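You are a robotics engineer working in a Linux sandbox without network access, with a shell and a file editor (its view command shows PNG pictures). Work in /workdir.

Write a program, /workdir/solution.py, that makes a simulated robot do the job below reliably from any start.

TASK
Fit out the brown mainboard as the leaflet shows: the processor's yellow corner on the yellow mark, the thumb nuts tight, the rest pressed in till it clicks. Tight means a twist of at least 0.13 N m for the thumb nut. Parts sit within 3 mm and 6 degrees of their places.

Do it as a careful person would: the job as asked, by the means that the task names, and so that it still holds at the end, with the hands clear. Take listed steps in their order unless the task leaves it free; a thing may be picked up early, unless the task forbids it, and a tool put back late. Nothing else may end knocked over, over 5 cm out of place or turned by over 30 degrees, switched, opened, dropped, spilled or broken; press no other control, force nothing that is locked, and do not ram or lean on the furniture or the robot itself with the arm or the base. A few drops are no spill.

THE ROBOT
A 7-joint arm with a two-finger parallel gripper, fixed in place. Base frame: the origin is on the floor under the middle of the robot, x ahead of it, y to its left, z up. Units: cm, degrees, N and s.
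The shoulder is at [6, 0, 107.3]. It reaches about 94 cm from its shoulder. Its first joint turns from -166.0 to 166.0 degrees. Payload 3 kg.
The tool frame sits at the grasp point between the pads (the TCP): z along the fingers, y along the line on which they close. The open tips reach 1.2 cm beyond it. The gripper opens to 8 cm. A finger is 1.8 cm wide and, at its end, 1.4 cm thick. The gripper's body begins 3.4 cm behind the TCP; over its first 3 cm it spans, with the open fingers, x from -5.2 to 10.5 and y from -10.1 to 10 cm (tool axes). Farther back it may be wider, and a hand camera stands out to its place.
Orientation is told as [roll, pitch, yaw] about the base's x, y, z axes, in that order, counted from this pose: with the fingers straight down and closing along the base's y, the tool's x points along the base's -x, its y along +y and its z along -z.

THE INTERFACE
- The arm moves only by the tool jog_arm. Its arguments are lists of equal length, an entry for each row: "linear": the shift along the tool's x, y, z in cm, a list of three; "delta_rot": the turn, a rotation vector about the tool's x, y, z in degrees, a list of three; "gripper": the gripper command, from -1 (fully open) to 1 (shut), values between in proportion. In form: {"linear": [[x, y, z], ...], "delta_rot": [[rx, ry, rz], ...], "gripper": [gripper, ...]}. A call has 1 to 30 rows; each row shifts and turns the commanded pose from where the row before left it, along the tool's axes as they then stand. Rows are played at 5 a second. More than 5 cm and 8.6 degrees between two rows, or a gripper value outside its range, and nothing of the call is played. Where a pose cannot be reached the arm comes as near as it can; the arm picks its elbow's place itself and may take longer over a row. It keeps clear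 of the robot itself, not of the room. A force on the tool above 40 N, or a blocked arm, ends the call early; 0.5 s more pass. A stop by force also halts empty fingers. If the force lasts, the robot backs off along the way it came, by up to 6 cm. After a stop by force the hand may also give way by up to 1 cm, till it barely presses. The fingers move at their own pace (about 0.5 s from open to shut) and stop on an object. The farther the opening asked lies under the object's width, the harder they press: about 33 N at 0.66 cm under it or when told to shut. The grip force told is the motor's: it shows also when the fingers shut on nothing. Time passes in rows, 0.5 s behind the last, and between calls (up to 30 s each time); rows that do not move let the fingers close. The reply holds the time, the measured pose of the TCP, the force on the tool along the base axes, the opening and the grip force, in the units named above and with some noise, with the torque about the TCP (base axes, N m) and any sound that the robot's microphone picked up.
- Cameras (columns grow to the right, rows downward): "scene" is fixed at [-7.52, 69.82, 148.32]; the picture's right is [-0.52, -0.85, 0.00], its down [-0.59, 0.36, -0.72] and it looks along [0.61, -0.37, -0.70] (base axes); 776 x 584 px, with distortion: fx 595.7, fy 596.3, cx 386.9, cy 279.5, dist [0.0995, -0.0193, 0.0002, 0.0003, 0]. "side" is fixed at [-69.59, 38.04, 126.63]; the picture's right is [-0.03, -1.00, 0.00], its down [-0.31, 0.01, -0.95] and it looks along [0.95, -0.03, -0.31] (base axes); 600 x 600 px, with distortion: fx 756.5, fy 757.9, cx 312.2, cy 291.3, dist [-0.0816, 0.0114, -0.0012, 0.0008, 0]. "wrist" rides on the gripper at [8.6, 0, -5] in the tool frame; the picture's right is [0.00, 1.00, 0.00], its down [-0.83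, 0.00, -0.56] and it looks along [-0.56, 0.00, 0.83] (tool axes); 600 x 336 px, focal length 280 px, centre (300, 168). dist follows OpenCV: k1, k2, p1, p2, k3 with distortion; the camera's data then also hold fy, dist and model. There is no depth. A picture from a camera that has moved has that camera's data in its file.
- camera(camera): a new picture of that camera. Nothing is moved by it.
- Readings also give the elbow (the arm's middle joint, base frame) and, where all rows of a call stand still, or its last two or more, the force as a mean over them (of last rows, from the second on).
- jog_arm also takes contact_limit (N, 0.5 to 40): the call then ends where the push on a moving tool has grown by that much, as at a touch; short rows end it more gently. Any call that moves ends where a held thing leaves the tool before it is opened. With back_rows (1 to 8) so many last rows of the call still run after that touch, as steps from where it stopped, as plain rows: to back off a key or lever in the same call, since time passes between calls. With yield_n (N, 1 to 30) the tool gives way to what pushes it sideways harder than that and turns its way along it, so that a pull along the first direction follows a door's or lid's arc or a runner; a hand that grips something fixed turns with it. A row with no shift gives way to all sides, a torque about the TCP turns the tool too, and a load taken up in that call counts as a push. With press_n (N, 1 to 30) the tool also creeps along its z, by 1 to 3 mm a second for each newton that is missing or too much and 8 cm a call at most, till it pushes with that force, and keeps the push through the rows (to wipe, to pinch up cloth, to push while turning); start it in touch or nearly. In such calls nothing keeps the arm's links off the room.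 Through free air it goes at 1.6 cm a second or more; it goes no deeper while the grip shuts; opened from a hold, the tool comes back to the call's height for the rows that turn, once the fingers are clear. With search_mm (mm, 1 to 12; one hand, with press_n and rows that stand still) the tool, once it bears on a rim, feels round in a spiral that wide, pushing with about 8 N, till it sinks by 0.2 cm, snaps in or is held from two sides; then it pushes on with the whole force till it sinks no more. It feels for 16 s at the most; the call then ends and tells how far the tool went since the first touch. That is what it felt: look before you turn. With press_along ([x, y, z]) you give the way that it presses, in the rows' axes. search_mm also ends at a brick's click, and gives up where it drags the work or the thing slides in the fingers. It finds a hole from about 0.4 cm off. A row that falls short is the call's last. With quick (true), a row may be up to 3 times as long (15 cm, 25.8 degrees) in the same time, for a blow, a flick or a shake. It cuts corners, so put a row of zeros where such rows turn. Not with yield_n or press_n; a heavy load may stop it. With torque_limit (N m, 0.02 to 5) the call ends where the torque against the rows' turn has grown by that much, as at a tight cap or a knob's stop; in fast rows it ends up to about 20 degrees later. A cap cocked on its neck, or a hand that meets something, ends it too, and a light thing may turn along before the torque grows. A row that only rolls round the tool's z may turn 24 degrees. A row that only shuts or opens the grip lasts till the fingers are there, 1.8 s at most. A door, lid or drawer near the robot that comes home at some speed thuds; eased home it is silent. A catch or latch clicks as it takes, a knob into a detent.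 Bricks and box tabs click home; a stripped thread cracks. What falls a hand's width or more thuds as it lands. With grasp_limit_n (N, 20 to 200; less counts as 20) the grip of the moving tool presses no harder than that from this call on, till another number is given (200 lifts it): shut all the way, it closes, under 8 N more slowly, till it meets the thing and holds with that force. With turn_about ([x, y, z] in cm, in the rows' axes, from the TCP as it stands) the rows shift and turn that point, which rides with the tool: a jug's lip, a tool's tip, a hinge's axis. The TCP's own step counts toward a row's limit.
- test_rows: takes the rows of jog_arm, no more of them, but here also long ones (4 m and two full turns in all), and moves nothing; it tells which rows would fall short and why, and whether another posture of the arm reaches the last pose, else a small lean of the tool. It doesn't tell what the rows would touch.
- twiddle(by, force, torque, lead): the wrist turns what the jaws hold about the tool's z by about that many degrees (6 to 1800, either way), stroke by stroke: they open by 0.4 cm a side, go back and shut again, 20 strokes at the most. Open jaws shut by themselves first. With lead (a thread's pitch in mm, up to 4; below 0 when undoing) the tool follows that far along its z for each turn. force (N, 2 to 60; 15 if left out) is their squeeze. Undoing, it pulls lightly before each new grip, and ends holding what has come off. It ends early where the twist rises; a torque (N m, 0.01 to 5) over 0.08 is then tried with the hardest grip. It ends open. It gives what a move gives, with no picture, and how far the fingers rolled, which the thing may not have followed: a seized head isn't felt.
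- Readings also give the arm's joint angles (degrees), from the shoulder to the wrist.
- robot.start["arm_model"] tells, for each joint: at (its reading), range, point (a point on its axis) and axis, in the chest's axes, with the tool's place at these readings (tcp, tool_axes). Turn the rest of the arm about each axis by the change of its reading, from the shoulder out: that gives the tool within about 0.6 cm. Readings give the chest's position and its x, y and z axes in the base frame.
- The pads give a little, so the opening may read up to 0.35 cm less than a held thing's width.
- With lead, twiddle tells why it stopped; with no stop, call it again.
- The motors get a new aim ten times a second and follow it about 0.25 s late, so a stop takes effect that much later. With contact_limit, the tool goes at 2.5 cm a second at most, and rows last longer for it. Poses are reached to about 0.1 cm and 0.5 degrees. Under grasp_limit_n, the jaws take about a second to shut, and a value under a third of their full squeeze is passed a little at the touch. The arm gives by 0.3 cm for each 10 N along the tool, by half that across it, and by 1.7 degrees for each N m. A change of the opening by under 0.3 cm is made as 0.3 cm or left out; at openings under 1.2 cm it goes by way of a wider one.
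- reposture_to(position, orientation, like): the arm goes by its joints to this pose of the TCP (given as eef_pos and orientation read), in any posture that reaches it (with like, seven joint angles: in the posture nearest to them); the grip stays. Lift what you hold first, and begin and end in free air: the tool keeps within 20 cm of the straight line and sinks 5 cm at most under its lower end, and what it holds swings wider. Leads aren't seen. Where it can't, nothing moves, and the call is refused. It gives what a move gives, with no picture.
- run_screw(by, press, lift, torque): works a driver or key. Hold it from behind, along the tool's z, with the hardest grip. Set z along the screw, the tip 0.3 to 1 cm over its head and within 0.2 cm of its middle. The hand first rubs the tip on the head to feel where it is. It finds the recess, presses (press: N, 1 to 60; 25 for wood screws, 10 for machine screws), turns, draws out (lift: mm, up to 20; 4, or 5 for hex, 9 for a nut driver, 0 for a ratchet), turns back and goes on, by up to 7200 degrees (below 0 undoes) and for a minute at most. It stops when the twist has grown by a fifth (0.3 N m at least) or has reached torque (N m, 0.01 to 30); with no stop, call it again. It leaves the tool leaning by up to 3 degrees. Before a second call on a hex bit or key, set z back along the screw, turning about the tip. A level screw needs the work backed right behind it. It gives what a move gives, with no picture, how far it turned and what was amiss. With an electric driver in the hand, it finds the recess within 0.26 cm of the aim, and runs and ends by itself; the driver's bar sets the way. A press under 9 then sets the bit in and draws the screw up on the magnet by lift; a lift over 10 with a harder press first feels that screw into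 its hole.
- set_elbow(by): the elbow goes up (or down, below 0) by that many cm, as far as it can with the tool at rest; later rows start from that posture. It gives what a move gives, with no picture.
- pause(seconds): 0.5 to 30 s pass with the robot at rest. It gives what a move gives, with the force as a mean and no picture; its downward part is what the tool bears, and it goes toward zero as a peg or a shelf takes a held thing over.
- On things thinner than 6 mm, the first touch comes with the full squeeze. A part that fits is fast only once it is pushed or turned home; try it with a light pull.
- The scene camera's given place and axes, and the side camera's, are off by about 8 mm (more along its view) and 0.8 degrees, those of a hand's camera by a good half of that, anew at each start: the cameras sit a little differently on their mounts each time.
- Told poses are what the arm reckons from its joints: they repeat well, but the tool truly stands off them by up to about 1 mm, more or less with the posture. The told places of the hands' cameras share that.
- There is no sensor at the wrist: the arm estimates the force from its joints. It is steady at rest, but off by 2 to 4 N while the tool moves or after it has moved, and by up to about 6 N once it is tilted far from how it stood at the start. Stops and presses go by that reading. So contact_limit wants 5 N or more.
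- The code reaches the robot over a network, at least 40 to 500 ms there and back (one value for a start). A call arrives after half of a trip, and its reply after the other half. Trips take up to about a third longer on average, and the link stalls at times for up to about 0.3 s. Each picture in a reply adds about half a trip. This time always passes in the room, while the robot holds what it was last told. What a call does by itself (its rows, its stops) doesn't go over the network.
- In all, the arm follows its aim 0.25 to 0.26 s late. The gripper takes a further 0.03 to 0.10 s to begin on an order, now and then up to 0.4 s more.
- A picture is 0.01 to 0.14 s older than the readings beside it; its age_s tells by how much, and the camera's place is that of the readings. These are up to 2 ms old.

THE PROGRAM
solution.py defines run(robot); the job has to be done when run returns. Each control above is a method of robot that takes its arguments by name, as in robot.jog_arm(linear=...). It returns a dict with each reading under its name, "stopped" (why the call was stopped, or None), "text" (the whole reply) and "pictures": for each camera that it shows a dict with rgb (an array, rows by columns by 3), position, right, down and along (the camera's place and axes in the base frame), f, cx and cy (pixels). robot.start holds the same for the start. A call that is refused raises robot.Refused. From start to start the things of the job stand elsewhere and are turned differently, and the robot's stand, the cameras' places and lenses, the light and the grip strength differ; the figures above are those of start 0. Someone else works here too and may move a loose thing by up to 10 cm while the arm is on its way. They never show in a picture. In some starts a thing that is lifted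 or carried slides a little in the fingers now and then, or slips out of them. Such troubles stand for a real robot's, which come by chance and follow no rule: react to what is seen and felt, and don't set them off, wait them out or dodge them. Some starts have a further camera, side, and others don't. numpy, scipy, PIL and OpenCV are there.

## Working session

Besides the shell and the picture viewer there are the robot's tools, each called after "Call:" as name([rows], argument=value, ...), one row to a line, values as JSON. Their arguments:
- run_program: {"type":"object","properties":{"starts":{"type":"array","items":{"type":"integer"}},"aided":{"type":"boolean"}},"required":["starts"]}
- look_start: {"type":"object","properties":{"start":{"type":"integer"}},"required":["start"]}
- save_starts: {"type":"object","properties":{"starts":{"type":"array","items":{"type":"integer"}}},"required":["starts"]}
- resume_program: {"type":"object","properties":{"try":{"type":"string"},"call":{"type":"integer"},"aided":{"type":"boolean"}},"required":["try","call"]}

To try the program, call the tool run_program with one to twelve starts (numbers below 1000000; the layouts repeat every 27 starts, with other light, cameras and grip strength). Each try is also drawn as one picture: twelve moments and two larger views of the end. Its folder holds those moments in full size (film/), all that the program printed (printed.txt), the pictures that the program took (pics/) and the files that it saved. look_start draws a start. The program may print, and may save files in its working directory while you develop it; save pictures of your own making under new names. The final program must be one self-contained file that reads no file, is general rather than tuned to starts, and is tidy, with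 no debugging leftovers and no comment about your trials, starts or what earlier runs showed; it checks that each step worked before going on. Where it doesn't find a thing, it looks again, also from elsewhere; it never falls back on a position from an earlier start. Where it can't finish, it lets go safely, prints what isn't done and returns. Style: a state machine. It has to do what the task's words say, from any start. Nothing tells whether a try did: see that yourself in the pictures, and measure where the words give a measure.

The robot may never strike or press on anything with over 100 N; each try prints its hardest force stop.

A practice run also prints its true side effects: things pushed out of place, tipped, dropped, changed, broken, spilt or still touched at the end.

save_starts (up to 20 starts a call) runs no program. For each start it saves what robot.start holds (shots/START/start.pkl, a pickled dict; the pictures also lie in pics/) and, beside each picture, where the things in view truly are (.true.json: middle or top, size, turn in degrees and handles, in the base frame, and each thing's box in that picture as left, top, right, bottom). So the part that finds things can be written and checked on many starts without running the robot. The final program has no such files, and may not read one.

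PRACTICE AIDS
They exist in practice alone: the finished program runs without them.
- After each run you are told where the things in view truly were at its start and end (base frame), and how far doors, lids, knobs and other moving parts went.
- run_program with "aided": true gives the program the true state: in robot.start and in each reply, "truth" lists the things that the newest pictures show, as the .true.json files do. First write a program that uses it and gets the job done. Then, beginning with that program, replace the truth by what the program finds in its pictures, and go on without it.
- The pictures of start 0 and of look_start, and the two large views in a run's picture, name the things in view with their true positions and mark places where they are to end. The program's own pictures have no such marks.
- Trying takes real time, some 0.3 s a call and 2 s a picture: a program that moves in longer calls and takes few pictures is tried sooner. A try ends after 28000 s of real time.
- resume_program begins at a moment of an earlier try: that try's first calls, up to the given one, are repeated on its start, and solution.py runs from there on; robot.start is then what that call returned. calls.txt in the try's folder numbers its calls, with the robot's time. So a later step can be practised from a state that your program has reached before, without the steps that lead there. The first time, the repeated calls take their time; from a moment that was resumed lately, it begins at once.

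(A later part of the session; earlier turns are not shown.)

```bash
cd /workdir && cat src/a_geom.py src/b_arm.py
```

```text
"""Fit out the mainboard as its leaflet shows.

Lengths are in cm and angles in degrees. A pose is a 4 x 4 matrix. Unless said otherwise, places are
in the board's frame: origin in the middle of the board's top face, y towards its ports, z up.
"""
import dataclasses
import functools
import itertools
import re
from dataclasses import dataclass, field

import cv2
import numpy as np
from scipy.spatial import ConvexHull
from scipy.spatial.distance import cdist
from scipy.spatial.transform import Rotation

cv2.setNumThreads(1)
RANDOM = np.random.default_rng(0)

# ---------------------------------------------------------------------------------------------
# Geometry
# ---------------------------------------------------------------------------------------------

X, Y, Z = np.eye(3)
DOWN = np.diag([-1.0, 1.0, -1.0])       # the tool's axes at orientation [0, 0, 0]
CUBE = Rotation.create_group("O").as_matrix()   # the turns that leave a cube as it is


def unit(v):
    return v / np.maximum(np.linalg.norm(v, axis=-1, keepdims=True), 1e-9)


def turn(vector):
    """The rotation matrix (or matrices) of a rotation vector in degrees."""
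    return Rotation.from_rotvec(np.asarray(vector, float), degrees=True).as_matrix()


def rotvec(matrix):
    return Rotation.from_matrix(matrix).as_rotvec(degrees=True)


def pose(place=(0, 0, 0), axes=np.eye(3)):
    place, axes = np.asarray(place, float), np.asarray(axes, float)
    out = np.zeros(np.broadcast_shapes(place.shape[:-1], axes.shape[:-2]) + (4, 4))
    out[..., :3, :3], out[..., :3, 3], out[..., 3, 3] = axes, place, 1
    return out


def inverse(t):
    return np.linalg.inv(t)


def apply(t, points):
    return np.asarray(points, float) @ t[:3, :3].T + t[:3, 3]


def shifted(t, by):
    return pose(t[..., :3, 3] + by, t[..., :3, :3])


def angle_between(a, b):
    return np.degrees(np.arccos(np.clip(np.sum(unit(a) * unit(b), axis=-1), -1, 1)))


def gap(a, b):
    """The distance and the angle between two poses."""
    return np.linalg.norm(a[:3, 3] - b[:3, 3]), np.linalg.norm(rotvec(a[:3, :3].T @ b[:3, :3]))


def swing(a, b):
    """The shortest turn that takes direction a to direction b, as a rotation vector."""
    return unit(np.cross(a, b)) * angle_between(a, b)[..., None]


def heading(v):
    return np.degrees(np.arctan2(v[..., 1], v[..., 0]))


def tool_axes(yaw, tilt=0.0):
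    """Fingers down and the camera on the -y side, tilted so as to raise the camera, then turned."""
    return turn(Z * (yaw + 90)) @ turn(Y * tilt) @ DOWN


@dataclass
class Boxes:
    """A set of oriented boxes: their poses and half sizes."""
    poses: np.ndarray
    halves: np.ndarray

    @staticmethod
    def of(spans):
        """From rows of (x0, x1, y0, y1, z0, z1)."""
        spans = np.array(spans, float).reshape(-1, 3, 2)
        return Boxes(pose(spans.mean(2)), np.abs(spans[..., 1] - spans[..., 0]) / 2)

    def at(self, t):
        """The boxes moved by one pose, or by each of several."""
        moved = (t.reshape(-1, 1, 4, 4) @ self.poses).reshape(-1, 4, 4)
        return Boxes(moved, np.tile(self.halves, (len(moved) // max(len(self.halves), 1), 1)))

    def __add__(self, other):
        return Boxes(np.concatenate([self.poses, other.poses]), np.concatenate([self.halves, other.halves]))

    def corners(self):
        signs = np.array(list(itertools.product((-1, 1), repeat=3)))
        local = self.halves[:, None] * signs
        return (local @ self.poses[:, :3, :3].transpose(0, 2, 1) + self.poses[:, None, :3, 3]).reshape(-1, 3)

    def grown(self, by):
        return Boxes(self.poses, np.maximum(self.halves + by, 1e-3))

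    def cast(self, origin, rays):
        """For each ray, how many of its lengths away it first meets a box."""
        axes = self.poses[:, :3, :3]
        start = ((origin - self.poses[:, None, :3, 3]) @ axes).astype(np.float32)
        slope = (rays.reshape(-1, 3) @ axes + 1e-9).astype(np.float32)
        middle, half = -start / slope, self.halves[:, None].astype(np.float32) / np.abs(slope)
        near, far = (middle - half).max(2), (middle + half).min(2)
        return np.where((near < far) & (far > 0), near, np.inf).min(0, initial=np.inf).reshape(rays.shape[:-1])

    def room(self, other, most=3.0):
        """For each box, its distance to the other boxes by separating axes; below 0 they overlap."""
        out = np.full(len(self.halves), float(most))
        reach_a, reach_b = ((np.abs(b.poses[:, :3, :3]) @ b.halves[..., None])[..., 0] for b in (self, other))
        apart = np.abs(self.poses[:, None, :3, 3] - other.poses[None, :, :3, 3]) - reach_a[:, None] - reach_b
        i, j = np.nonzero(apart.max(2) < most)
        if len(i):
            a, b = (t[:, :3, :3].transpose(0, 2, 1) for t in (self.poses[i], other.poses[j]))
            crossed = np.cross(a[:, :, None], b[:, None]).reshape(-1, 9, 3)
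            axes = unit(np.concatenate([a, b, crossed], 1))
            between = np.abs(axes @ (self.poses[i, :3, 3] - other.poses[j, :3, 3])[..., None])
            for rows, half in ((a, self.halves[i]), (b, other.halves[j])):
                between = between - np.abs(axes @ rows.transpose(0, 2, 1)) @ half[..., None]
            between = np.where(np.linalg.norm(axes, axis=2) > 0.99, between[..., 0], -np.inf)
            np.minimum.at(out, i, between.max(1))
        return out


# ---------------------------------------------------------------------------------------------
# The arm
# ---------------------------------------------------------------------------------------------

CAMERA_MOUNT = pose([8.62, 0.0, -5.04], np.array([[0, 1, 0], [-0.8268, 0, -0.5626], [-0.5626, 0, 0.8268]]).T)
FULL_OPENING = 8.0
TIP = 1.2                               # how far the finger tips reach beyond the TCP
SHORT = "out of reach"                  # how a reply tells that a row fell short
SIDE_GIVE, AXIAL_GIVE = 0.012, 0.022    # a little less than the arm gives for each newton


def finger_boxes(opening, widest=0.0):
    """The fingers at an opening, or all that they sweep between it and a wider one."""
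    near, far = opening / 2, max(opening, widest) / 2
    return Boxes.of([(-w, w, side * (near + a), side * (far + b), z0, z1) for side in (1, -1)
                     for w, a, b, z0, z1 in ((0.9, 0, 1.4, -0.7, TIP), (1.0, 0.8, 2.0, -1.7, -0.7),
                                             (1.1, 1.2, 2.65, -3.4, -1.7))])


HAND_BOXES = Boxes.of([
    (-2.1, 2.1, -10.2, 10.2, -5.5, -3.4), (-2.7, 2.7, -10.2, 10.2, -10.5, -5.5),      # body
    (-5.25, -2.7, -2.5, 2.5, -8.0, -4.1), (2.7, 8.0, -0.7, 0.7, -9.8, -6.4),          # back block, stalk
    (-4.5, 4.5, -9.0, 4.5, -15.0, -10.5), (-5.0, 5.0, -5.0, 5.0, -27.0, -15.0),       # flange, wrist
]) + Boxes.of([(-1.3, 1.3, -1.3, 1.3, -2.4, 0.0)]).at(CAMERA_MOUNT)


class Kinematics:
    """Inverse kinematics from the arm's model, for many poses at once (base frame)."""

    def __init__(self, start):
        model = start["arm_model"]
        chest = pose(start["chest position"], np.array(start["chest axes"]).T)
        self.at = np.array(model["at"], float)
        self.low, self.high = np.array(model["range"], float).T + [[5], [-5]]
        self.low[3] = 36.0              # straighter than this, the elbow gains no reach
        self.points = apply(chest, model["point"])
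        self.axes = unit(np.array(model["axis"]) @ chest[:3, :3].T)
        self.tool = chest @ pose(model["tcp"], turn(rotvec(np.array(model["tool_axes"]).T)))
        self.shoulder = self.points[0]

    def forward(self, joints):
        """The tool's poses, and each joint's point and axis."""
        t = np.tile(np.eye(4), (len(joints), 1, 1))
        points, axes = [], []
        for k, (point, axis) in enumerate(zip(self.points, self.axes)):
            points.append(t[:, :3, :3] @ point + t[:, :3, 3])
            axes.append(t[:, :3, :3] @ axis)
            r = turn((joints[:, k] - self.at[k])[:, None] * axis)
            t = t @ pose(point - r @ point, r)
        return t @ self.tool, np.stack(points, 1), np.stack(axes, 1)

    def solve(self, tools):
        """Joint angles with the elbow up, whether they reach the poses, and the joints' points."""
        azimuth = heading(tools[:, :3, 3] - self.shoulder)
        roll = (azimuth - split_axes(tools[:, :3, :3])[1] + 225) % 360 - 225
        joints = np.tile([0, 30.0, 0, 100, 0, 50, 0], (len(tools), 1))
        joints[:, 0], joints[:, 6] = azimuth, roll
        for step in range(22):
            reached, points, axes = self.forward(joints)
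            error = np.c_[tools[:, :3, 3] - reached[:, :3, 3],
                          20 * np.radians(rotvec(tools[:, :3, :3] @ reached[:, :3, :3].transpose(0, 2, 1)))]
            jacobian = np.concatenate([np.cross(axes, reached[:, None, :3, 3] - points), 20 * axes], 2)
            jacobian = jacobian * np.array([1, 1, 0.5, 1, 1, 1, 1])[:, None]
            square = jacobian.transpose(0, 2, 1) @ jacobian + np.eye(6) * (20.0 if step < 4 else 0.5)
            change = np.degrees(jacobian @ np.linalg.solve(square, error[..., None]))[..., 0]
            change *= [1, 1, 0.5, 1, 1, 1, 1] / np.maximum(1, np.abs(change).max(1, keepdims=True) / 25)
            joints = np.clip(joints + change, self.low, self.high)
        return joints, np.linalg.norm(error, axis=1) < 0.1, points


def split_axes(axes):
    """Tool axes as a lean from straight down (rotation vector) that follows a yaw."""
    lean = swing(np.broadcast_to(-Z, axes[..., 2].shape), axes[..., 2])
    upright = np.swapaxes(turn(lean), -1, -2) @ axes
    return lean, heading(-upright[..., 0])


class Arm:
    """Moves the tool to poses in the board's frame and keeps the latest readings. Every move is counted
    from the measured pose, so that it also makes up for what the move before it missed."""

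    def __init__(self, robot):
        self.robot = robot
        self.kinematics = Kinematics(robot.start)
        self.frame = np.eye(4)          # the board's frame in the base frame
        self.mount = np.eye(4)          # the true wrist camera in the told one
        self.gains = np.ones(3)         # its white balance
        self.bias = np.zeros(3)         # what the TCP's reading lacks against the camera's
        self.opening = FULL_OPENING
        self.reply = robot.start
        self.clicked = False            # a click has been heard since this was last cleared

    @property
    def tool(self):
        axes = Rotation.from_euler("xyz", self.reply["orientation"], degrees=True).as_matrix() @ DOWN
        return inverse(self.frame) @ pose(np.array(self.reply["eef_pos"]) + self.bias, axes)

    @property
    def shoulder(self):
        return apply(inverse(self.frame), self.kinematics.shoulder)

    @property
    def width(self):
        return self.reply["grip_width"]

    @property
    def force(self):
        return np.array(self.reply["contact_force"]) @ self.frame[:3, :3]

    def call(self, name, **arguments):
        """Returns why the call was stopped or refused, or None."""
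        try:
            self.reply = getattr(self.robot, name)(**arguments)
        except self.robot.Refused as refusal:
            return f"refused: {refusal}"
        self.clicked |= bool(re.search("heard:.*(snap|click)", self.reply["text"]))
        return self.reply["stopped"] or (SHORT if SHORT in self.reply["text"] else None)

    def solve(self, tools):
        joints, reached, points = self.kinematics.solve(self.frame @ tools.reshape(-1, 4, 4))
        return joints, reached, apply(inverse(self.frame), points)

    def line(self, start, end, step=4.5, angle=8.0):
        """Poses from start to end, turning the way that the last joint's range allows."""
        ends = np.array([start, end])
        lean, yaw = split_axes(ends[:, :3, :3])
        if gap(start, end)[1] < 20 and np.linalg.norm((start - end)[:2, 3]) < 8:
            yaw[1] = yaw[0] + (yaw[1] - yaw[0] + 180) % 360 - 180
        else:
            azimuth = heading(ends[:, :3, 3] - self.shoulder)
            azimuth[1] = azimuth[0] + (azimuth[1] - azimuth[0] + 180) % 360 - 180
            rolls = self.solve(ends)[0][:, 6]
            if gap(start, self.tool)[1] < 1:
                rolls[0] = self.reply["joint angles"][6]
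            yaw += 360 * np.round((azimuth - rolls - yaw) / 360)
        turned = 1.12 * np.hypot(np.linalg.norm(lean[1] - lean[0]), yaw[1] - yaw[0])
        count = max(1, int(np.ceil(max(gap(start, end)[0] / step, turned / angle) - 1e-6)))
        s = np.arange(1, count + 1)[:, None] / count
        axes = turn(lean[0] + s * (lean[1] - lean[0])) @ turn(Z * (yaw[0] + s * (yaw[1] - yaw[0]))) @ DOWN
        return list(pose(start[:3, 3] + s * (end[:3, 3] - start[:3, 3]), axes))

    def play(self, poses, openings=None, **options):
        """Runs through the poses, one a row. Returns why the arm stopped early, or None."""
        poses = np.array([self.tool] + poses)
        steps = inverse(poses[:-1]) @ poses[1:]
        commands = np.clip(1 - 2 * np.array(openings or [self.opening] * len(steps)) / FULL_OPENING, -1, 1)
        for rows in np.split(np.arange(len(steps)), range(30, len(steps), 30)):
            stopped = self.call("jog_arm", linear=steps[rows, :3, 3].round(5).tolist(), gripper=commands[rows].tolist(),
                                delta_rot=rotvec(steps[rows, :3, :3]).round(4).tolist(), **options)
            if stopped:
                return stopped
        return None

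    def move(self, end, step=4.5, **options):
        return self.play(self.line(self.tool, end, step) + [end], **options)

    def shift(self, by, step=4.5, **options):
        return self.move(shifted(self.tool, by), step, **options)

    def unwind(self, home):
        """Raises the tool to the height of a pose, and goes there by the joints, into the arm's plain posture."""
        for _ in range(8):
            if self.tool[2, 3] < home[2, 3] - 1:
                self.shift(Z * (home - self.tool)[2, 3])
        if self.tool[2, 3] > home[2, 3] - 8:
            aim = self.frame @ home
            angles = Rotation.from_matrix(aim[:3, :3] @ DOWN.T).as_euler("xyz", degrees=True)
            self.call("reposture_to", position=aim[:3, 3].tolist(), orientation=angles.tolist(),
                      like=self.solve(home)[0][0].tolist())

    def set_fingers(self, opening):
        self.opening = opening
        return self.play([self.tool] * 2)

    def push(self, most):
        """Presses straight down in small steps, giving way sideways, till a click comes or the force is spent."""
        for _ in range(16):
            force = self.force
            if self.clicked or force[2] > most:
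                break
            self.shift(np.r_[SIDE_GIVE * force[:2], -np.clip(0.02 * (most + 3 - force[2]), 0.08, 0.25)])

    def ease(self):
        """Takes the load off the tool, so that it doesn't spring when it lets go."""
        for _ in range(4):
            if np.linalg.norm(self.force) > 6:
                self.shift(self.force * [SIDE_GIVE, SIDE_GIVE, AXIAL_GIVE])

    def look(self):
        """The wrist camera's view. Its told place is finer than the TCP's reading, and sets that right."""
        data = self.robot.camera(camera="wrist")["pictures"]["wrist"]
        self.bias = (told_pose(data) @ inverse(CAMERA_MOUNT))[:3, 3] - self.reply["eef_pos"]
        camera = inverse(self.frame) @ told_pose(data) @ self.mount
        return View(data, camera, self.gains, finger_boxes(self.width).grown(0.1).at(self.tool))


def told_pose(data):
    return pose(data["position"], turn(rotvec(np.array([data["right"], data["down"], data["along"]]).T)))
```

```bash
cd /workdir && cat src/d_things.py
```

```text
# ---------------------------------------------------------------------------------------------
# The board, what stands around it, and the parts
# ---------------------------------------------------------------------------------------------

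MAT, TABLE = -1.6, -3.0                 # heights of the mat and of the table under it
MAT_SPAN = (-41.0, 41.0, -15.5, 16.5)
CORNERS = list(itertools.product((-1, 1), repeat=2))
STUDS = [(5 + 3.9 * a, 2.2 + 3.9 * b) for a, b in CORNERS]


def about(axis, angle):
    return pose(axes=turn(axis * angle))


def slot(x, y, yaw, length, width, wall, end, colour="white"):
    """A slot on the board: its walls, its two ends and its dark groove."""
    a, b = length / 2, width / 2
    solids = [block(0.25 - a, a - 0.25, -b, b, 0, wall, colour), block(-a, 0.25 - a, -b, b, 0, end, colour),
              block(a - 0.25, a, -b, b, 0, end, colour)]
    return [s.at(pose([x, y, 0], turn(Z * yaw))) for s in solids]


BOARD_SOLIDS = [
    block(-12.2, 12.2, -11.3, 11.3, -0.16, 0, "brown"), block(-13.1, 13.1, -12.3, 12.3, MAT, -0.71, "slate"),
    block(2.71, 7.29, -0.48, 4.88, 0, 0.24, "slate"), block(3.33, 6.67, 0.18, 4.22, 0.24, 0.26, "gold"),
    prism([(1.88, -1.25), (2.88, -1.25), (1.88, -0.25)], 0, 0.01, "gold"),
    *slot(4.2, -5.8, 0, 14.2, 0.78, 0.53, 0.85), *slot(4.2, -8.3, 0, 14.2, 0.78, 0.53, 0.85),
    *slot(-5.5, 4.8, 90, 8.9, 0.8, 0.87, 0.87), *slot(-10.8, 7.7, 90, 3.1, 0.8, 0.87, 0.87),
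    *slot(-4.4, -7.8, 0, 2.9, 0.98, 0.75, 0.87, "black"), block(2.4, 7.6, -10.85, -9.95, 0, 1.14, "black"),
    *(rod(11.71 * a, 10.81 * b, 0.31, 0, 0.15, "metal") for a, b in CORNERS),
    *(rod(x, y, 0.45, 0, 1.0, "black") for x, y in STUDS), *(rod(x, y, 0.25, 1.0, 2.03, "metal") for x, y in STUDS),
    block(-0.4, 1.2, 9.3, 11.3, 0, 1.43, "metal"), block(1.8, 3.8, 9.3, 11.3, 0, 2.73, "metal"),
    block(4.5, 6.7, 9.3, 11.3, 0, 1.92, "metal"), block(7.6, 9.2, 9.3, 11.3, 0, 2.93, "metal"),
    block(1.9, 8.5, 7.9, 8.6, 0, 1.0, "slate", "vague"),
]


def bounds_of(solids):
    """The boxes around solids."""
    corners = [np.r_[solid.lower, solid.upper] for solid in solids]
    return Boxes.of([np.c_[c.min(0), c.max(0)].ravel() for c in corners])


def guides(x, y, half_x, half_y, length, height):
    """The corner pieces that guide a part to its place."""
    return [(x + a * (half_x - length), x + a * (half_x + 0.25), y + b * (half_y - length), y + b * (half_y + 0.25),
             0, height) for a, b in CORNERS]


GROUND = Boxes.of([(-90, 90, -17.5, 70, -8, TABLE), (*MAT_SPAN, TABLE, MAT)])
SHEET = Boxes.of([(*MAT_SPAN, MAT - 0.4, MAT - 0.1)])    # the mat as it hides what lies beside it
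HOLDERS = Boxes.of([
    (-20.25, -18.75, -2.0, 7.0, MAT, -0.6), (-20.9, -20.25, -1.0, 6.3, MAT, -0.2),              # graphics card
    (-26.25, -24.75, 0.95, 4.15, MAT, -0.6), (-26.95, -26.05, 4.9, 5.7, MAT, -0.5),             # network card
    (-24.45, -21.55, -10.5, -9.5, MAT, -0.65), (16.6, 19.4, -11.2, -7.8, MAT, -0.85),           # cell, processor
    *((21.8, 36.2, y - 0.35, y + 0.35, MAT, -0.9) for y in (9.3, 13.3)),                        # memory
    *((x - 0.7, x + 0.7, y - 0.65, y + 0.65, MAT, 0.55) for x in (23.05, 34.95) for y in (9.3, 13.3)),
    *((x - 0.25, x + 0.25, -9.75, -9.25, MAT, -0.5) for x in (25, 29, 33, 37)),                 # pegs for the nuts
])
SCENERY = (Boxes.of([(43.7, 74, -15, 4.2, TABLE, -1.0), (17, 27, 21, 34, TABLE, 1.2)])              # tray, mouse
           + Boxes.of([(-27.5, 15.8, 0, 8, 0, 34)]).at(pose([0, 18.2, TABLE], turn(X * -27))))          # leaflet
FURNITURE = HOLDERS + SCENERY + Boxes.of([(-60, 60, 40, 70, TABLE, 40)])    # with all at the back of the table
FIXED = GROUND + FURNITURE
BOARD = Shape(BOARD_SOLIDS, spacing=0.3)
BOARD_BOXES = bounds_of([solid for solid in BOARD_SOLIDS if not 0 < solid.upper[0, 2] < 0.3]) + Boxes.of([
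    *guides(-8.8, -7.2, 1.9, 1.9, 0.8, 0.3), *guides(11.0, 2.2, 0.7, 2.3, 0.4, 0.3),
    *guides(-2.4, 3.0, 1.1, 4.0, 0.5, 0.35), *guides(5.0, 2.2, 1.9, 2.25, 0.75, 0.55)])


def ground_height(points):
    """The height of the board, the mat or the table at places."""
    x, y = points[..., 0], points[..., 1]
    on_mat = (MAT_SPAN[0] < x) & (x < MAT_SPAN[1]) & (MAT_SPAN[2] < y) & (y < MAT_SPAN[3])
    return np.where((np.abs(x) < 12.2) & (np.abs(y) < 11.3), 0.0, np.where(on_mat, MAT, TABLE))


@dataclass
class Hold:
    """A piece of a part that the pads can take between them."""
    axis: int                           # the one across it
    span: tuple
    cost: float = 0.0
    share: float = 0.17                 # of a full bearing, the least that the pads must have
    radius: float = np.inf              # of a round face


@dataclass(eq=False)
class Kind:
    """A kind of part. Its frame is in its middle, and turned like the board's when it is fitted."""
    name: str
    solids: list
    keys: tuple                         # the colours that it is picked out by
    holds: list
    seats: list                         # where its middle belongs
    entry: float                        # how far above its seat it first meets its guides
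    holders: list = field(default_factory=list)
    rests: tuple = ()                   # the directions of its sides that it stands firmly on
    turns: tuple = (Z, 1)               # an axis, and in how many turns about it the part is the same
    two_faced: bool = False             # it is the same upside down
    push: tuple = (0, 0, 0)             # where it is pressed home
    body: Boxes = None                  # what it fills, if not the boxes around its solids

    def __post_init__(self):
        self.shape = Shape(self.solids)
        self.body = self.body or bounds_of(self.solids)
        axis, count = self.turns
        self.twins = pose(axes=turn(axis * np.arange(count)[:, None] * 360 / count))
        if self.two_faced:
            self.twins = np.concatenate([self.twins, self.twins @ about(X, 180)])
        self.outline = self.shape.corners[ConvexHull(self.shape.corners).vertices]
        self.radius = np.linalg.norm(self.outline, axis=1).max()
        self.alike = pose(axes=[r for r in CUBE if cdist(self.outline @ r, self.outline).min(1).max() < 0.2])

    def resting(self, place, axes, level):
        """The pose with these axes in which the part's lowest point is on that level."""
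        return pose([*place[:2], level - (self.shape.corners @ axes[2]).min()], axes)

    def clearance(self, poses):
        """For each pose, how high the part's lowest point is above the ground."""
        points = self.outline @ np.swapaxes(poses[..., :3, :3], -1, -2) + poses[..., None, :3, 3]
        return (points[..., 2] - ground_height(points)).min(-1)

    def nearest(self, place, like):
        """Of the poses in which the part looks the same, the one nearest to another."""
        twins = place @ self.twins
        return twins[np.argmax(np.sum(twins[:, :3, :3] * like[:3, :3], (1, 2)))]


PROCESSOR = Kind(
    "processor",
    [block(-1.88, 1.88, -2.26, 2.26, -0.2, -0.1, "green"), block(-1.64, 1.64, -1.95, 1.95, -0.1, 0.2, "metal"),
     prism([(-1.62, -1.95), (-0.34, -1.95), (-1.62, -0.7)], 0.2, 0.21, "gold")],
    ("green", "gold"), [Hold(0, (-1.88, 1.88, -1.2, 1.2, -0.25, 0.2)), Hold(1, (-0.9, 0.9, -2.26, 2.26, -0.25, 0.2), 0.2)],
    [(5.0, 2.2, 0.46)], 0.35, holders=[(18.0, -9.5, -0.6)], rests=(-Z,), push=(0, 0, 0.2))
SQUARE_SINK = Kind(
    "square heat sink", [block(-1.89, 1.89, -1.9, 1.9, -0.71, 0.75, "teal", "finned")],
    ("teal",), [Hold(0, (-1.9, 1.9, -1.9, 1.9, -0.75, 0.75)), Hold(1, (-1.9, 1.9, -1.9, 1.9, -0.75, 0.75), 0.3)],
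    [(-8.8, -7.2, 0.75)], 0.35, rests=(-Z, X, Y), turns=(Z, 2), push=(0, 0, 0.75))
NARROW_SINK = Kind(
    "narrow heat sink", [block(-0.69, 0.69, -2.3, 2.3, -0.96, 1.0, "teal", "finned")],
    ("teal",), [Hold(0, (-0.7, 0.7, -2.3, 2.3, -1.0, 1.0)), Hold(1, (-0.7, 0.7, -2.3, 2.3, -1.0, 1.0), 0.5)],
    [(11.0, 2.2, 1.0)], 0.35, rests=(-Z, X), turns=(Z, 2), push=(0, 0, 1.0))
CELL = Kind(
    "coin cell", [rod(0, 0, 1.0, -0.155, 0.155, "metal").at(about(X, 90))],
    ("metal",), [Hold(1, (-1.0, 1.0, -0.16, 0.16, -1.0, 1.0), radius=0.97), Hold(0, (-1.0, 1.0, -0.16, 0.16, -0.15, 0.15), 1.5, 0.3)],
    [(-4.4, -7.8, 1.05)], 0.9, holders=[(-23.0, -10.0, -0.6)], turns=(Y, 8), push=(0, 0, 1.0),
    body=Boxes.of([(-1.0, 1.0, -0.16, 0.16, -0.45, 0.45), (-0.45, 0.45, -0.16, 0.16, -1.0, 1.0)]))
DRIVE = Kind(
    "blue drive",
    [block(-1.09, 1.09, -4.0, 4.0, -0.58, -0.42, "black"), block(-1.08, 1.08, -3.97, 3.25, -0.42, 0.56, "blue"),
     block(-1.0, 1.0, 3.3, 4.0, -0.42, -0.41, "gold")],
    ("blue",), [Hold(0, (-1.1, 1.1, -3.9, 3.2, -0.55, 0.56)), Hold(2, (-1.1, 1.1, -3.9, 3.2, -0.58, 0.56), 0.5),
                Hold(1, (-1.1, 1.1, -3.97, 3.25, -0.42, 0.56), 0.3)],
    [(-2.4, 3.0, 0.6)], 0.35, rests=(-Z, X, -X, -Y), push=(0, 0, 0.56))
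COOLER = Kind(
    "finned cooler",
    [block(-2.8, 2.8, -2.9, 2.9, -1.1, 1.0, "metal", "finned"), block(-1.9, 1.9, -1.9, 1.9, -1.6, -1.1, "metal", "vague"),
     *(rod(3.9 * a, 3.9 * b, 0.72, -1.22, -1.03, "metal") for a, b in CORNERS),
     *(rod(3.9 * a, 3.9 * b, 0.28, -1.03, -1.02, "slate") for a, b in CORNERS),
     *(block(3.0, 5.0, -0.5, 0.5, -1.22, -1.04, "metal").at(about(Z, 45 + 90 * k)) for k in range(4)),
     *(rod(2.4 * a, 2.4 * b, 0.14, 1.0, 1.5, "black") for a, b in CORNERS)],
    ("metal",), [Hold(0, (-2.8, 2.8, -2.2, 2.2, -0.9, 1.0)), Hold(1, (-2.2, 2.2, -2.9, 2.9, -0.9, 1.0), 0.3)],
    [(5.0, 2.2, 2.26)], 1.35, rests=(-Z,), turns=(Z, 2), push=(0, 0, 1.0),
    body=Boxes.of([(-2.8, 2.8, -2.9, 2.9, -1.6, 1.0),
                   *((2.6 * a, 4.6 * a, 2.6 * b, 4.6 * b, -1.25, -1.0) for a, b in CORNERS),
                   *((2.25 * a, 2.55 * a, 2.25 * b, 2.55 * b, 1.0, 1.6) for a, b in CORNERS)]))
NUT = Kind(
    "thumb nut", [rod(0, 0, 0.885, 0.62, 1.85, "gold"), rod(0, 0, 0.465, -1.9, 0.62, "gold")],
    ("gold",), [Hold(0, (-0.87, 0.87, -0.3, 0.3, 0.65, 1.85), 0, 0.6), Hold(0, (-0.46, 0.46, -0.3, 0.3, -1.9, 0.5), 2, 0.7)],
    [(x, y, 3.13) for x, y in STUDS], 1.1, rests=(-Z, Y), turns=(Z, 24), push=(0, 0, 1.9),
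    body=Boxes.of([(-0.85, 0.85, -0.85, 0.85, 0.6, 1.9), (-0.45, 0.45, -0.45, 0.45, -1.9, 0.6)]))
FAN = Kind(
    "orange fan",
    [prism([(-2.7, -2.9), (2.7, -2.9), (2.9, -2.7), (2.9, 2.7), (2.7, 2.9), (-2.7, 2.9), (-2.9, 2.7), (-2.9, -2.7)],
           -0.7, 0.7, "black"), rod(0, 0, 2.4, -0.71, 0.71, "orange", "vague")],
    ("orange",), [Hold(0, (-2.9, 2.9, -2.0, 2.0, -0.7, 0.7))],
    [(5.0, 2.2, 3.96)], 0.65, rests=(-Z, X), turns=(Z, 4), two_faced=True, push=(0, 0, 0.7))
MEMORY = Kind(
    "memory stick",
    [block(-6.5, 6.5, -0.29, 0.29, -0.83, 1.8, "red"), block(-6.65, 6.65, -0.07, 0.07, -1.25, -0.83, "black"),
     block(-6.65, 6.65, -0.07, 0.07, -1.8, -1.25, "gold"), block(-0.5, 5.5, -0.3, -0.29, -0.3, 1.3, "white")],
    ("red",), [Hold(1, (-6.5, 6.5, -0.3, 0.3, -0.8, 1.8))],
    [(4.2, -5.8, 1.85), (4.2, -8.3, 1.85)], 0.9, holders=[(29.0, 9.3, 0.2), (29.0, 13.3, 0.2)], push=(0, 0, 1.8))
GRAPHICS = Kind(
    "graphics card",
    [block(0.69, 0.85, -7.35, 7.23, -2.38, 3.0, "navy"), block(-0.79, 0.69, -6.12, 6.0, -2.02, 2.72, "white"),
     block(-0.85, 0.85, 7.23, 7.35, -2.38, 3.4, "metal"), block(0.69, 0.85, -2.55, 5.75, -3.4, -2.38, "gold"),
     rod(-0.37, -0.55, 2.08, -0.85, -0.79, "slate").at(about(Y, 90))],
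    ("navy", "gold"),
    [Hold(0, (-0.8, 0.85, -5.9, 5.8, -1.9, 2.7)), Hold(2, (-0.7, 0.6, -5.9, 5.8, -2.02, 2.72), 0.5),
     Hold(2, (0.5, 0.85, -7.3, -2.6, -2.38, 3.0), 1.2), Hold(2, (0.5, 0.85, -2.5, 5.7, -3.4, 3.0), 1.2)],
    [(-6.27, 3.2, 3.45)], 0.9, holders=[(-20.27, 0.9, 1.8)], rests=(Y, X, -X), push=(0.3, 1.6, 3.0))
NETWORK = Kind(
    "network card",
    [block(0.59, 0.75, -2.97, 2.83, -1.7, 2.42, "green"), block(-0.21, 0.59, -2.06, 0.33, -0.37, 2.01, "black"),
     block(-0.65, 0.59, 0.85, 2.83, -0.58, 1.02, "metal"), block(-0.74, 0.75, 2.83, 2.95, -1.7, 2.82, "metal"),
     block(0.59, 0.75, -0.97, 1.24, -2.78, -1.7, "gold")],
    ("green",),
    [Hold(0, (-0.21, 0.75, -2.06, 0.33, -0.37, 2.01)), Hold(1, (-0.21, 0.59, -2.06, 2.95, -0.37, 2.01), 0.3),
     Hold(1, (0.4, 0.75, -2.97, 2.95, -1.7, 2.42), 1.2),
     Hold(2, (-0.21, 0.59, -2.06, 0.33, -0.37, 2.01), 0.5), Hold(2, (-0.65, 0.59, 0.85, 2.83, -0.58, 1.02), 0.5),
     Hold(2, (0.4, 0.75, -0.9, 1.2, -2.78, 2.42), 1.2)],
    [(-11.47, 7.57, 2.85)], 0.9, holders=[(-26.17, 2.4, 1.2)], rests=(X, Y), push=(0.67, 0.13, 2.42))

STEPS = [[PROCESSOR], [SQUARE_SINK, NARROW_SINK], [CELL, DRIVE], [COOLER], [NUT], [FAN], [MEMORY],
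         [GRAPHICS, NETWORK]]           # the leaflet's order
KINDS = [kind for step in STEPS for kind in step]


@dataclass(eq=False)
class Part:
    kind: Kind
    pose: np.ndarray = None             # None while it isn't known where it is
    flat: bool = True                   # it rests squarely on the ground or in a holder
    views: list = field(default_factory=list)   # those that it was last found in
    examined: bool = False              # they were taken from near by
    seat: tuple = None                  # the seat that it has been put on
    done: bool = False
    moved_aside: bool = False
    setbacks: int = 0
    failed: list = field(default_factory=list)  # poses of the tool that haven't worked with it

    @property
    def boxes(self):
        return self.kind.body.at(self.pose)


def boxes_of(parts, start=Boxes.of([])):
    return sum((part.boxes for part in parts if part.pose is not None), start)
```

```bash
cd /workdir && cat src/e_plan.py
```

```text
# ---------------------------------------------------------------------------------------------
# Planning: grasps, stops on the way, paths and viewpoints
# ---------------------------------------------------------------------------------------------

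STEEPEST = 62.0                         # how far the fingers may lean from straight down
ROLLS = (0, 7, -7, 14, -14, 21, -21)    # how far askew the pads may meet a part, if they must
HOVER = 4.0                             # how far from a grasp, at least, the hand takes its last look
STOP_COST = 5.0                         # of setting a part down in between


def openings(width, roll=0.0):
    """The openings with which a part of that width is met and is let go."""
    return min(max(width + 1.0 + abs(roll) / 25, 1.6), FULL_OPENING), min(max(width + 0.6, 1.3), FULL_OPENING)


def rolled(angle):
    """A roll of the tool about the pads' middle, so that they meet a part askew and square it as they shut."""
    return pose(0.5 * Z) @ about(X, angle) @ pose(-0.5 * Z)


@dataclass
class Grasps:
    """All ways to hold a kind of part."""
    tools: np.ndarray                   # the tool's poses in the part's frame
    widths: np.ndarray
    costs: np.ndarray
    contacts: np.ndarray                # the middle of where the pads bear
    groups: np.ndarray                  # the same number for grasps that differ only in place


@functools.lru_cache(maxsize=None)
def grasps_of(kind):
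    rows = []
    depths = np.r_[0.3:2.0:0.12, 2.1:4.3:0.3]
    for hold in kind.holds:
        low, high = np.array(hold.span, float).reshape(3, 2).T
        middle, across, plane = (low + high) / 2, np.eye(3)[hold.axis], np.delete(np.eye(3), hold.axis, 0)
        half = plane @ (high - low) / 2
        lines = [(np.arange(n) + 0.5) / n * 2 * h - h for h, n in zip(half, np.clip(half * 24, 9, 60).astype(int))]
        face = np.array(list(itertools.product(*lines)))
        area = 4 * np.prod(half) / len(face)
        face = face[np.linalg.norm(face, axis=1) < hold.radius] @ plane
        enough = np.prod(np.minimum(2 * half, 1.4))
        for angle in np.arange(0, 360 / (kind.turns[1] if across @ kind.turns[0] else 1), 7.5):
            along = turn(across * angle) @ plane[1]
            side = np.cross(across, along)
            offsets = np.linspace(-1, 1, 13) * (np.abs(face @ side).max() + 0.5)
            beside = np.abs(face @ side - offsets[:, None]) < 0.8
            tips = np.where(beside, face @ along, np.inf).min(1)[:, None] + depths
            bears = (beside[:, None] & (np.abs(face @ along - tips[..., None] + 0.9) < 0.8)).reshape(-1, len(face))
            places = (offsets[:, None, None] * side + (tips[..., None] - TIP) * along).reshape(-1, 3)
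            share = np.minimum(bears.sum(1) * area / enough, 1)
            good = share > hold.share
            contacts = bears[good] @ face / bears[good].sum(1, keepdims=True)
            costs = (hold.cost + 2.5 * (1 - share[good]) + 0.8 * np.abs((contacts - places[good]) @ side)
                     + 0.12 * np.linalg.norm((middle + contacts) @ plane.T, axis=1))
            for flip in (1, -1):
                rows.append((pose(middle + places[good], np.array([flip * side, flip * across, along]).T),
                             np.full(good.sum(), (high - low) @ across), costs, middle + contacts,
                             np.full(good.sum(), len(rows))))
    return Grasps(*(np.concatenate(column) for column in zip(*rows)))


def retreat(tools):
    """The way up and out of a grasp, which lies in the plane of the pads."""
    across = tools[..., :3, 1]
    return unit(Z - across * across[..., 2:])


def least_room(boxes, tools, obstacles, most):
    """For each pose of the tool, the room that boxes carried by it have."""
    return boxes.at(tools).room(obstacles, most).reshape(len(tools), -1).min(1)


def arm_cost(arm, tools, obstacles):
    """How awkward poses are for the arm; infinite where it can't reach them or has no room."""
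    joints, reached, points = arm.solve(tools)
    links = np.stack([points[:, 5], (2 * points[:, 5] + points[:, 3]) / 3], 1).reshape(-1, 3)
    room = Boxes(pose(links), np.full((len(links), 3), 6.0)).room(obstacles, 1.0).reshape(-1, 2).min(1)
    spare = np.minimum(joints - arm.kinematics.low, arm.kinematics.high - joints)
    cost = np.maximum(1 - spare / 20, 0) ** 2 @ [1, 1, 1, 3, 1, 1, 1] + 0.3 * ((joints[:, 6] + 45) / 120) ** 2
    cost += np.clip((22 - joints[:, 5]) / 12, 0, 3)     # a straight wrist may turn over
    return np.where(reached & (room > 0), cost, np.inf)


@dataclass
class Stance:
    """Poses that a part is taken from or may be put in, with what stands in the hand's way there."""
    role: str                           # "start", "seat" or "spot"
    poses: np.ndarray
    extra: np.ndarray                   # a cost for each pose
    obstacles: Boxes
    failed: list                        # poses of the tool that are better avoided
    roll: float = 0.0

    def lean_cost(self, kind, grasps, chosen):
        """For each grasp and pose: the cost of how the hand leans; infinite with the fingers in the ground."""
        ups, index = np.unique(np.c_[self.poses[:, 2].round(2), ground_height(self.poses[:, :3, 3])],
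                               axis=0, return_inverse=True)
        tools = grasps.tools[chosen] @ rolled(self.roll)
        side, across, along, height = np.einsum("pj,gjk->kgp", ups[:, :4], tools)
        lean = np.degrees(np.arccos(np.clip(-along, -1, 1)))
        tips = height + TIP * along - 0.9 * np.abs(side) - (grasps.widths[chosen, None] / 2 + 1.4) * np.abs(across)
        ground = np.minimum(ups[:, 4], ups[:, 3] + (kind.shape.corners @ ups[:, :3].T).min(0))
        cost = np.where((lean < STEEPEST) & (tips > ground + 0.05), (lean / 32) ** 2 + 4 * across ** 2, np.inf)
        if self.role == "seat":
            cost += 0.3 * np.linalg.norm((grasps.contacts[chosen] - kind.push)[:, :2], axis=1)[:, None]
        return cost[:, index.ravel()] + self.extra + abs(self.roll) / 3

    def cost(self, arm, kind, grasps, chosen):
        """The whole cost for each grasp and pose, with the room for the hand and the arm's reach."""
        costs = self.lean_cost(kind, grasps, chosen)
        for width in np.unique(grasps.widths[chosen]):
            g, p = np.nonzero(np.isfinite(costs) & (grasps.widths[chosen] == width)[:, None])
            tools = self.poses[p] @ grasps.tools[chosen[g]] @ rolled(self.roll)
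            fingers = finger_boxes(width, openings(width, self.roll)[self.role != "start"])
            for boxes, least, ample, lifts in ((fingers, 0.05, 0.35, (0, 1.2)), (HAND_BOXES, 0.3, 1.3, (0, 3))):
                if len(g):
                    room = np.min([least_room(boxes, shifted(tools, lift * retreat(tools)), self.obstacles, ample)
                                   for lift in lifts], 0)
                    costs[g, p] += np.where(room < least, np.inf, 1.5 * (1 - room / ample) ** 2)
                    g, p, tools = (a[room >= least] for a in (g, p, tools))
            if len(g):
                costs[g, p] += arm_cost(arm, tools, self.obstacles)
            for failed in self.failed:
                unlike = np.linalg.norm((tools - failed)[:, :3] * [3, 3, 3, 0.7], axis=(1, 2))
                costs[g, p] += 2.5 * np.exp(-unlike ** 2)
        return costs


@dataclass
class Move:
    """One pick and place."""
    cost: float
    grasp: np.ndarray = None            # the tool in the part's frame
    width: float = 0.0
    start: np.ndarray = None
    end: np.ndarray = None
    role: str = ""
    roll: float = 0.0

    @property
    def tool(self):
        """Where the tool takes the part."""
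        return self.start @ self.grasp @ rolled(self.roll)


def costs_of(moves):
    return np.array([move.cost for move in moves])


def link(arm, kind, first, second):
    """The cheapest moves from one stance to another: a list with one for each pose of either."""
    grasps = grasps_of(kind)
    every = np.arange(len(grasps.costs))
    plain = grasps.costs + sum(s.lean_cost(kind, grasps, every).min(1, initial=np.inf) for s in (first, second))
    order = every[np.isfinite(plain)]
    order = order[np.lexsort((plain[order], grasps.groups[order]))]
    rank = np.arange(len(order)) - np.searchsorted(grasps.groups[order], grasps.groups[order])
    order = order[np.argsort(plain[order] + 0.2 * np.sqrt(rank))]
    moves = [[Move(np.inf)] * len(s.poses) for s in (first, second)]
    few, many = sorted((first, second), key=lambda s: len(s.poses))
    best, work, size = np.inf, 0, int(np.clip(3000 / max(len(many.poses), 1), 20, 150))
    for chosen in np.split(order, range(size, len(order), size)):
        if not len(chosen) or best < plain[chosen].min() + 0.4 or work > 12000:
            break
        clear = np.zeros(len(chosen), bool)
        for width in np.unique(grasps.widths[chosen]):
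            same = grasps.widths[chosen] == width
            hand = finger_boxes(width + 0.1, openings(width)[0]) + HAND_BOXES.grown(0.25)
            clear[same] = least_room(hand, grasps.tools[chosen[same]], kind.body, 0.1) > 0.01
        chosen = chosen[clear]
        near = few.cost(arm, kind, grasps, chosen)
        work += near.size / 5
        chosen, near = chosen[np.isfinite(near).any(1)], near[np.isfinite(near).any(1)]
        if not len(chosen):
            continue
        far = many.cost(arm, kind, grasps, chosen)
        work += far.size
        tables = (near, far) if few is first else (far, near)
        for side, table in enumerate(tables):
            totals = table + (grasps.costs[chosen] + tables[1 - side].min(1))[:, None]
            for p, g in enumerate(totals.argmin(0)):
                if totals[g, p] < moves[side][p].cost:
                    a, b = (p, tables[1][g].argmin()) if side == 0 else (tables[0][g].argmin(), p)
                    moves[side][p] = Move(totals[g, p], grasps.tools[chosen[g]], grasps.widths[chosen[g]],
                                          first.poses[a], second.poses[b], second.role, first.roll)
                    best = min(best, totals[g, p])
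    return moves


@dataclass
class Planner:
    """Plans the moves of one part among the others."""
    arm: Arm
    part: Part
    others: list
    board: np.ndarray                   # the board's pose
    aside: bool = False                 # the part is only to be put out of the way

    def __post_init__(self):
        self.kind = self.part.kind
        self.standing = boxes_of(self.others, FURNITURE + BOARD_BOXES.at(self.board))
        self.obstacles = self.standing + GROUND

    def stance_at(self, role, places):
        """The stance of those given places that no loose part lies over."""
        free = []
        for place in places:
            over = [other for other in self.others if other.pose is not None and other.seat is None
                    and (role == "seat" or other.pose[2, 3] > place[2, 3])]
            rising = shifted(np.array([place] * 3), np.outer([0.3, 1.5, 3], Z))
            if least_room(self.kind.body, rising, boxes_of(over), 1).min() > -0.08:
                free.append(place)
        poses = (np.reshape(free, (-1, 1, 4, 4)) @ self.kind.twins).reshape(-1, 4, 4)
        turned = 3 - np.sum(poses[:, :3, :3] * self.part.pose[:3, :3], (1, 2))
        return Stance(role, poses, 0.1 * turned * (self.kind is COOLER), self.obstacles, self.part.failed)

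    def spots(self, rest):
        """The stance of free spots on the mat, or on the table beside it, where the part can stand on that side."""
        kind = self.kind
        axes = turn(swing(rest, -Z))
        spots = np.array([(x, y) for x in np.r_[-53:-16:2.0, 17:38:2.0] for y in np.arange(-13, 12, 2.0)])
        poses = np.array([[kind.resting(spot, turn(Z * yaw) @ axes, level) for yaw in range(0, 360, 30)]
                          for spot, level in zip(spots, ground_height(spots))])
        corners = np.einsum("syij,cj->syci", poses[..., :2, :3], kind.body.corners()) + poses[..., None, :2, 3]
        level = np.all((ground_height(corners) == ground_height(spots)[:, None, None]) & (corners[..., 1] > MAT_SPAN[2]), 2)
        room = least_room(kind.body, poses.reshape(-1, 4, 4), self.standing, 4).reshape(level.shape)
        away = np.linalg.norm(spots - self.part.pose[:2, 3], axis=1)
        cost = (0.15 * np.abs(away - 14) if self.aside else 0.03 * away) + 0.8 * (ground_height(spots) < MAT)
        cost = np.where(level & (room > 1.0), cost[:, None] + 0.25 * (4 - room), np.inf)
        score, kept = np.minimum(cost, 5).mean(1) - 0.6 * (spots[:, 1] < -12), []
        while len(kept) < 8 and score.min() < 4.3:
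            kept.append(np.argmin(score))
            score[np.linalg.norm(spots - spots[kept[-1]], axis=1) < 6] = np.inf
        good = np.isfinite(cost[kept])
        poses = poses[kept][good]
        height = poses[:, 2, 3] - ground_height(poses[:, :3, 3])
        return Stance("spot", poses, cost[kept][good] + 2 * height * self.aside, self.obstacles, self.part.failed)

    def next_move(self, seats, stops_allowed=True):
        """The part's next move towards one of the seats, by way of up to two stops. Its cost is that of the whole way."""
        arm, kind = self.arm, self.kind
        start = self.stance_at("start", [self.part.pose])
        last = dataclasses.replace(self, others=[]) if self.aside else self
        goal = last.stance_at("seat", [self.board @ pose(seat) for seat in seats])

        @functools.cache
        def stops():
            """The stances for stops, each with the cost of the way on from its poses."""
            found = [self.spots(rest) for rest in kind.rests if stops_allowed]
            return [(stop, costs_of(link(arm, kind, stop, goal)[0])) for stop in found if len(stop.poses)]

        @functools.cache
        def longer_way(k):
            """The cost of the way on from the poses of a stop, by one more stop."""
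            first = stops()[k][0]
            ways = [costs_of(link(arm, kind, first, second)[0]) + STOP_COST + onward.min()
                    for second, onward in stops() if second is not first and np.isfinite(onward).any()]
            return np.min(ways + [stops()[k][1]], 0)

        best = Move(np.inf)
        for start.roll in ROLLS if len(start.poses) and len(goal.poses) else ():
            if not self.aside:
                best = min(link(arm, kind, start, goal)[0] + [best], key=lambda move: move.cost)
            for k, (stop, onward) in enumerate(stops() if best.cost > STOP_COST + 4.5 else ()):
                moves = link(arm, kind, start, stop)[1]
                costs = costs_of(moves) + STOP_COST
                if np.isfinite(costs).any() and not np.isfinite(costs + onward).any():
                    onward = longer_way(k)
                costs += 0.3 * np.minimum(onward, 50) if self.aside else onward
                if costs.min() < best.cost:
                    best = dataclasses.replace(moves[costs.argmin()], cost=costs.min())
            if np.isfinite(best.cost) and start.roll <= 0:
                break
        return best


def way_out(arm, tool, part, obstacles):
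    """The shift that takes the open hand clear of a part: back along the fingers if there is room, else up."""
    lengths = np.arange(0.5, 12.1, 0.5)
    hand = HAND_BOXES + finger_boxes(arm.opening)
    around = obstacles + part
    enough = min(least_room(hand, tool[None], around, 1)[0], 0.25) - 0.1
    for way in (-tool[:3, 2], unit(retreat(tool) - tool[:3, 2]), retreat(tool)):
        tools = shifted(np.array([tool] * len(lengths)), np.outer(lengths, way))
        clear = (least_room(finger_boxes(0, arm.opening), tools, part, 1) > 0.9) & (lengths >= HOVER)
        count = np.argmax(clear) + 1 if clear.any() else len(lengths)
        if least_room(hand, tools[:count], around, 1).min() > enough and arm.solve(tools[count - 1])[1][0]:
            break
    return way * lengths[count - 1]


def route(arm, end, obstacles, load=None):
    """Poses that take the hand, and the boxes that it carries, over the obstacles to a pose; or None."""
    start = arm.tool
    boxes = HAND_BOXES + finger_boxes(min(arm.width, arm.opening) if load is None else arm.width, arm.opening)
    boxes = boxes if load is None else boxes + load
    needed = np.clip(least_room(boxes, np.array([start, end]), obstacles, 1).min() - 0.1, 0.3, 0.9)
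    lowest = min(start[2, 3], end[2, 3])
    for detour in (0.0, 12.0, 24.0):
        for height in lowest + np.array([0, 1.5, 3, 5, 7.5, 10, 14, 19]):
            points = [shifted(t, Z * max(height - t[2, 3], 0)) for t in (start, end)]
            if detour:
                middle = arm.line(*points, 1.0, 2.0)
                middle = middle[len(middle) // 2]
                inward = (arm.shoulder - middle[:3, 3]) * [1, 1, 0]
                points.insert(1, shifted(middle, unit(inward) * detour * np.sign(np.linalg.norm(inward) - 50)))
            over = np.array([p for a, b in zip(points, points[1:]) for p in arm.line(a, b, 1.5, 4.0)])
            from_ends = np.min([np.linalg.norm(over[:, :2, 3] - t[:2, 3], axis=1) for t in (start, end)], 0)
            wanted = np.minimum((needed if height == lowest else 1.0) + 0.15 * from_ends, 1.8)
            if np.any(least_room(boxes, over, obstacles, 2) < wanted):
                continue
            points = [start] + points + [end]
            path = [p for a, b in zip(points, points[1:]) if max(gap(a, b)) > 1e-6 for p in arm.line(a, b) + [b]]
            if not path or np.isfinite(arm_cost(arm, np.array(path[len(path) // 6:]), obstacles)).all():
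                return path + [end]
    return None


def upright_over(arm, point, opening, obstacles):
    """The pose of the tool, fingers down and the TCP at a point, that has the most room; None if none has any."""
    tools = pose(point, np.array([tool_axes(yaw) for yaw in range(0, 360, 15)]))
    room = least_room(HAND_BOXES + finger_boxes(opening), tools, obstacles, 1)
    costs = np.where(room > 0.05, arm_cost(arm, tools, obstacles) - room, np.inf)
    return tools[costs.argmin()] if np.isfinite(costs.min()) else None


def viewpoint(arm, target, distance, obstacles, yaw=None, tilt=0.0, others=()):
    """A pose of the tool, as near as may be to the wished one, from which the camera sees the target
    from another side than the other views do. None if there is none."""
    present = split_axes(arm.tool[:3, :3])[1] - 90
    wishes = np.array(list(itertools.product(np.arange(-180, 180, 22.5), (0, 12, 24, -12, -24, -36), (0, 2.5, 5, 9))))
    cost = np.abs(wishes) @ [1 / (150 if yaw is None else 45), 1 / 15, 1 / 3]
    wishes += [present if yaw is None else yaw, tilt, distance]
    axes = np.array([tool_axes(*wish[:2]) for wish in wishes]) @ CAMERA_MOUNT[:3, :3]
    eyes = target - axes[:, :, 2] * wishes[:, 2:]
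    tools = pose(eyes, axes) @ inverse(CAMERA_MOUNT)
    for view in others:
        cost += np.maximum(55 - angle_between(eyes - target, view.eye - target), 0) / 12
    cost += 4 * (obstacles.cast(target + 0.8 * Z, eyes - target) < 1)
    for chosen in np.array_split(np.argsort(cost), 8):
        room = least_room(HAND_BOXES + finger_boxes(arm.opening), tools[chosen], obstacles, 1.5)
        total = cost[chosen] + np.where(room > 1.4, arm_cost(arm, tools[chosen], obstacles), np.inf)
        if np.isfinite(total).any():
            return tools[chosen[total.argmin()]]
    return None
```

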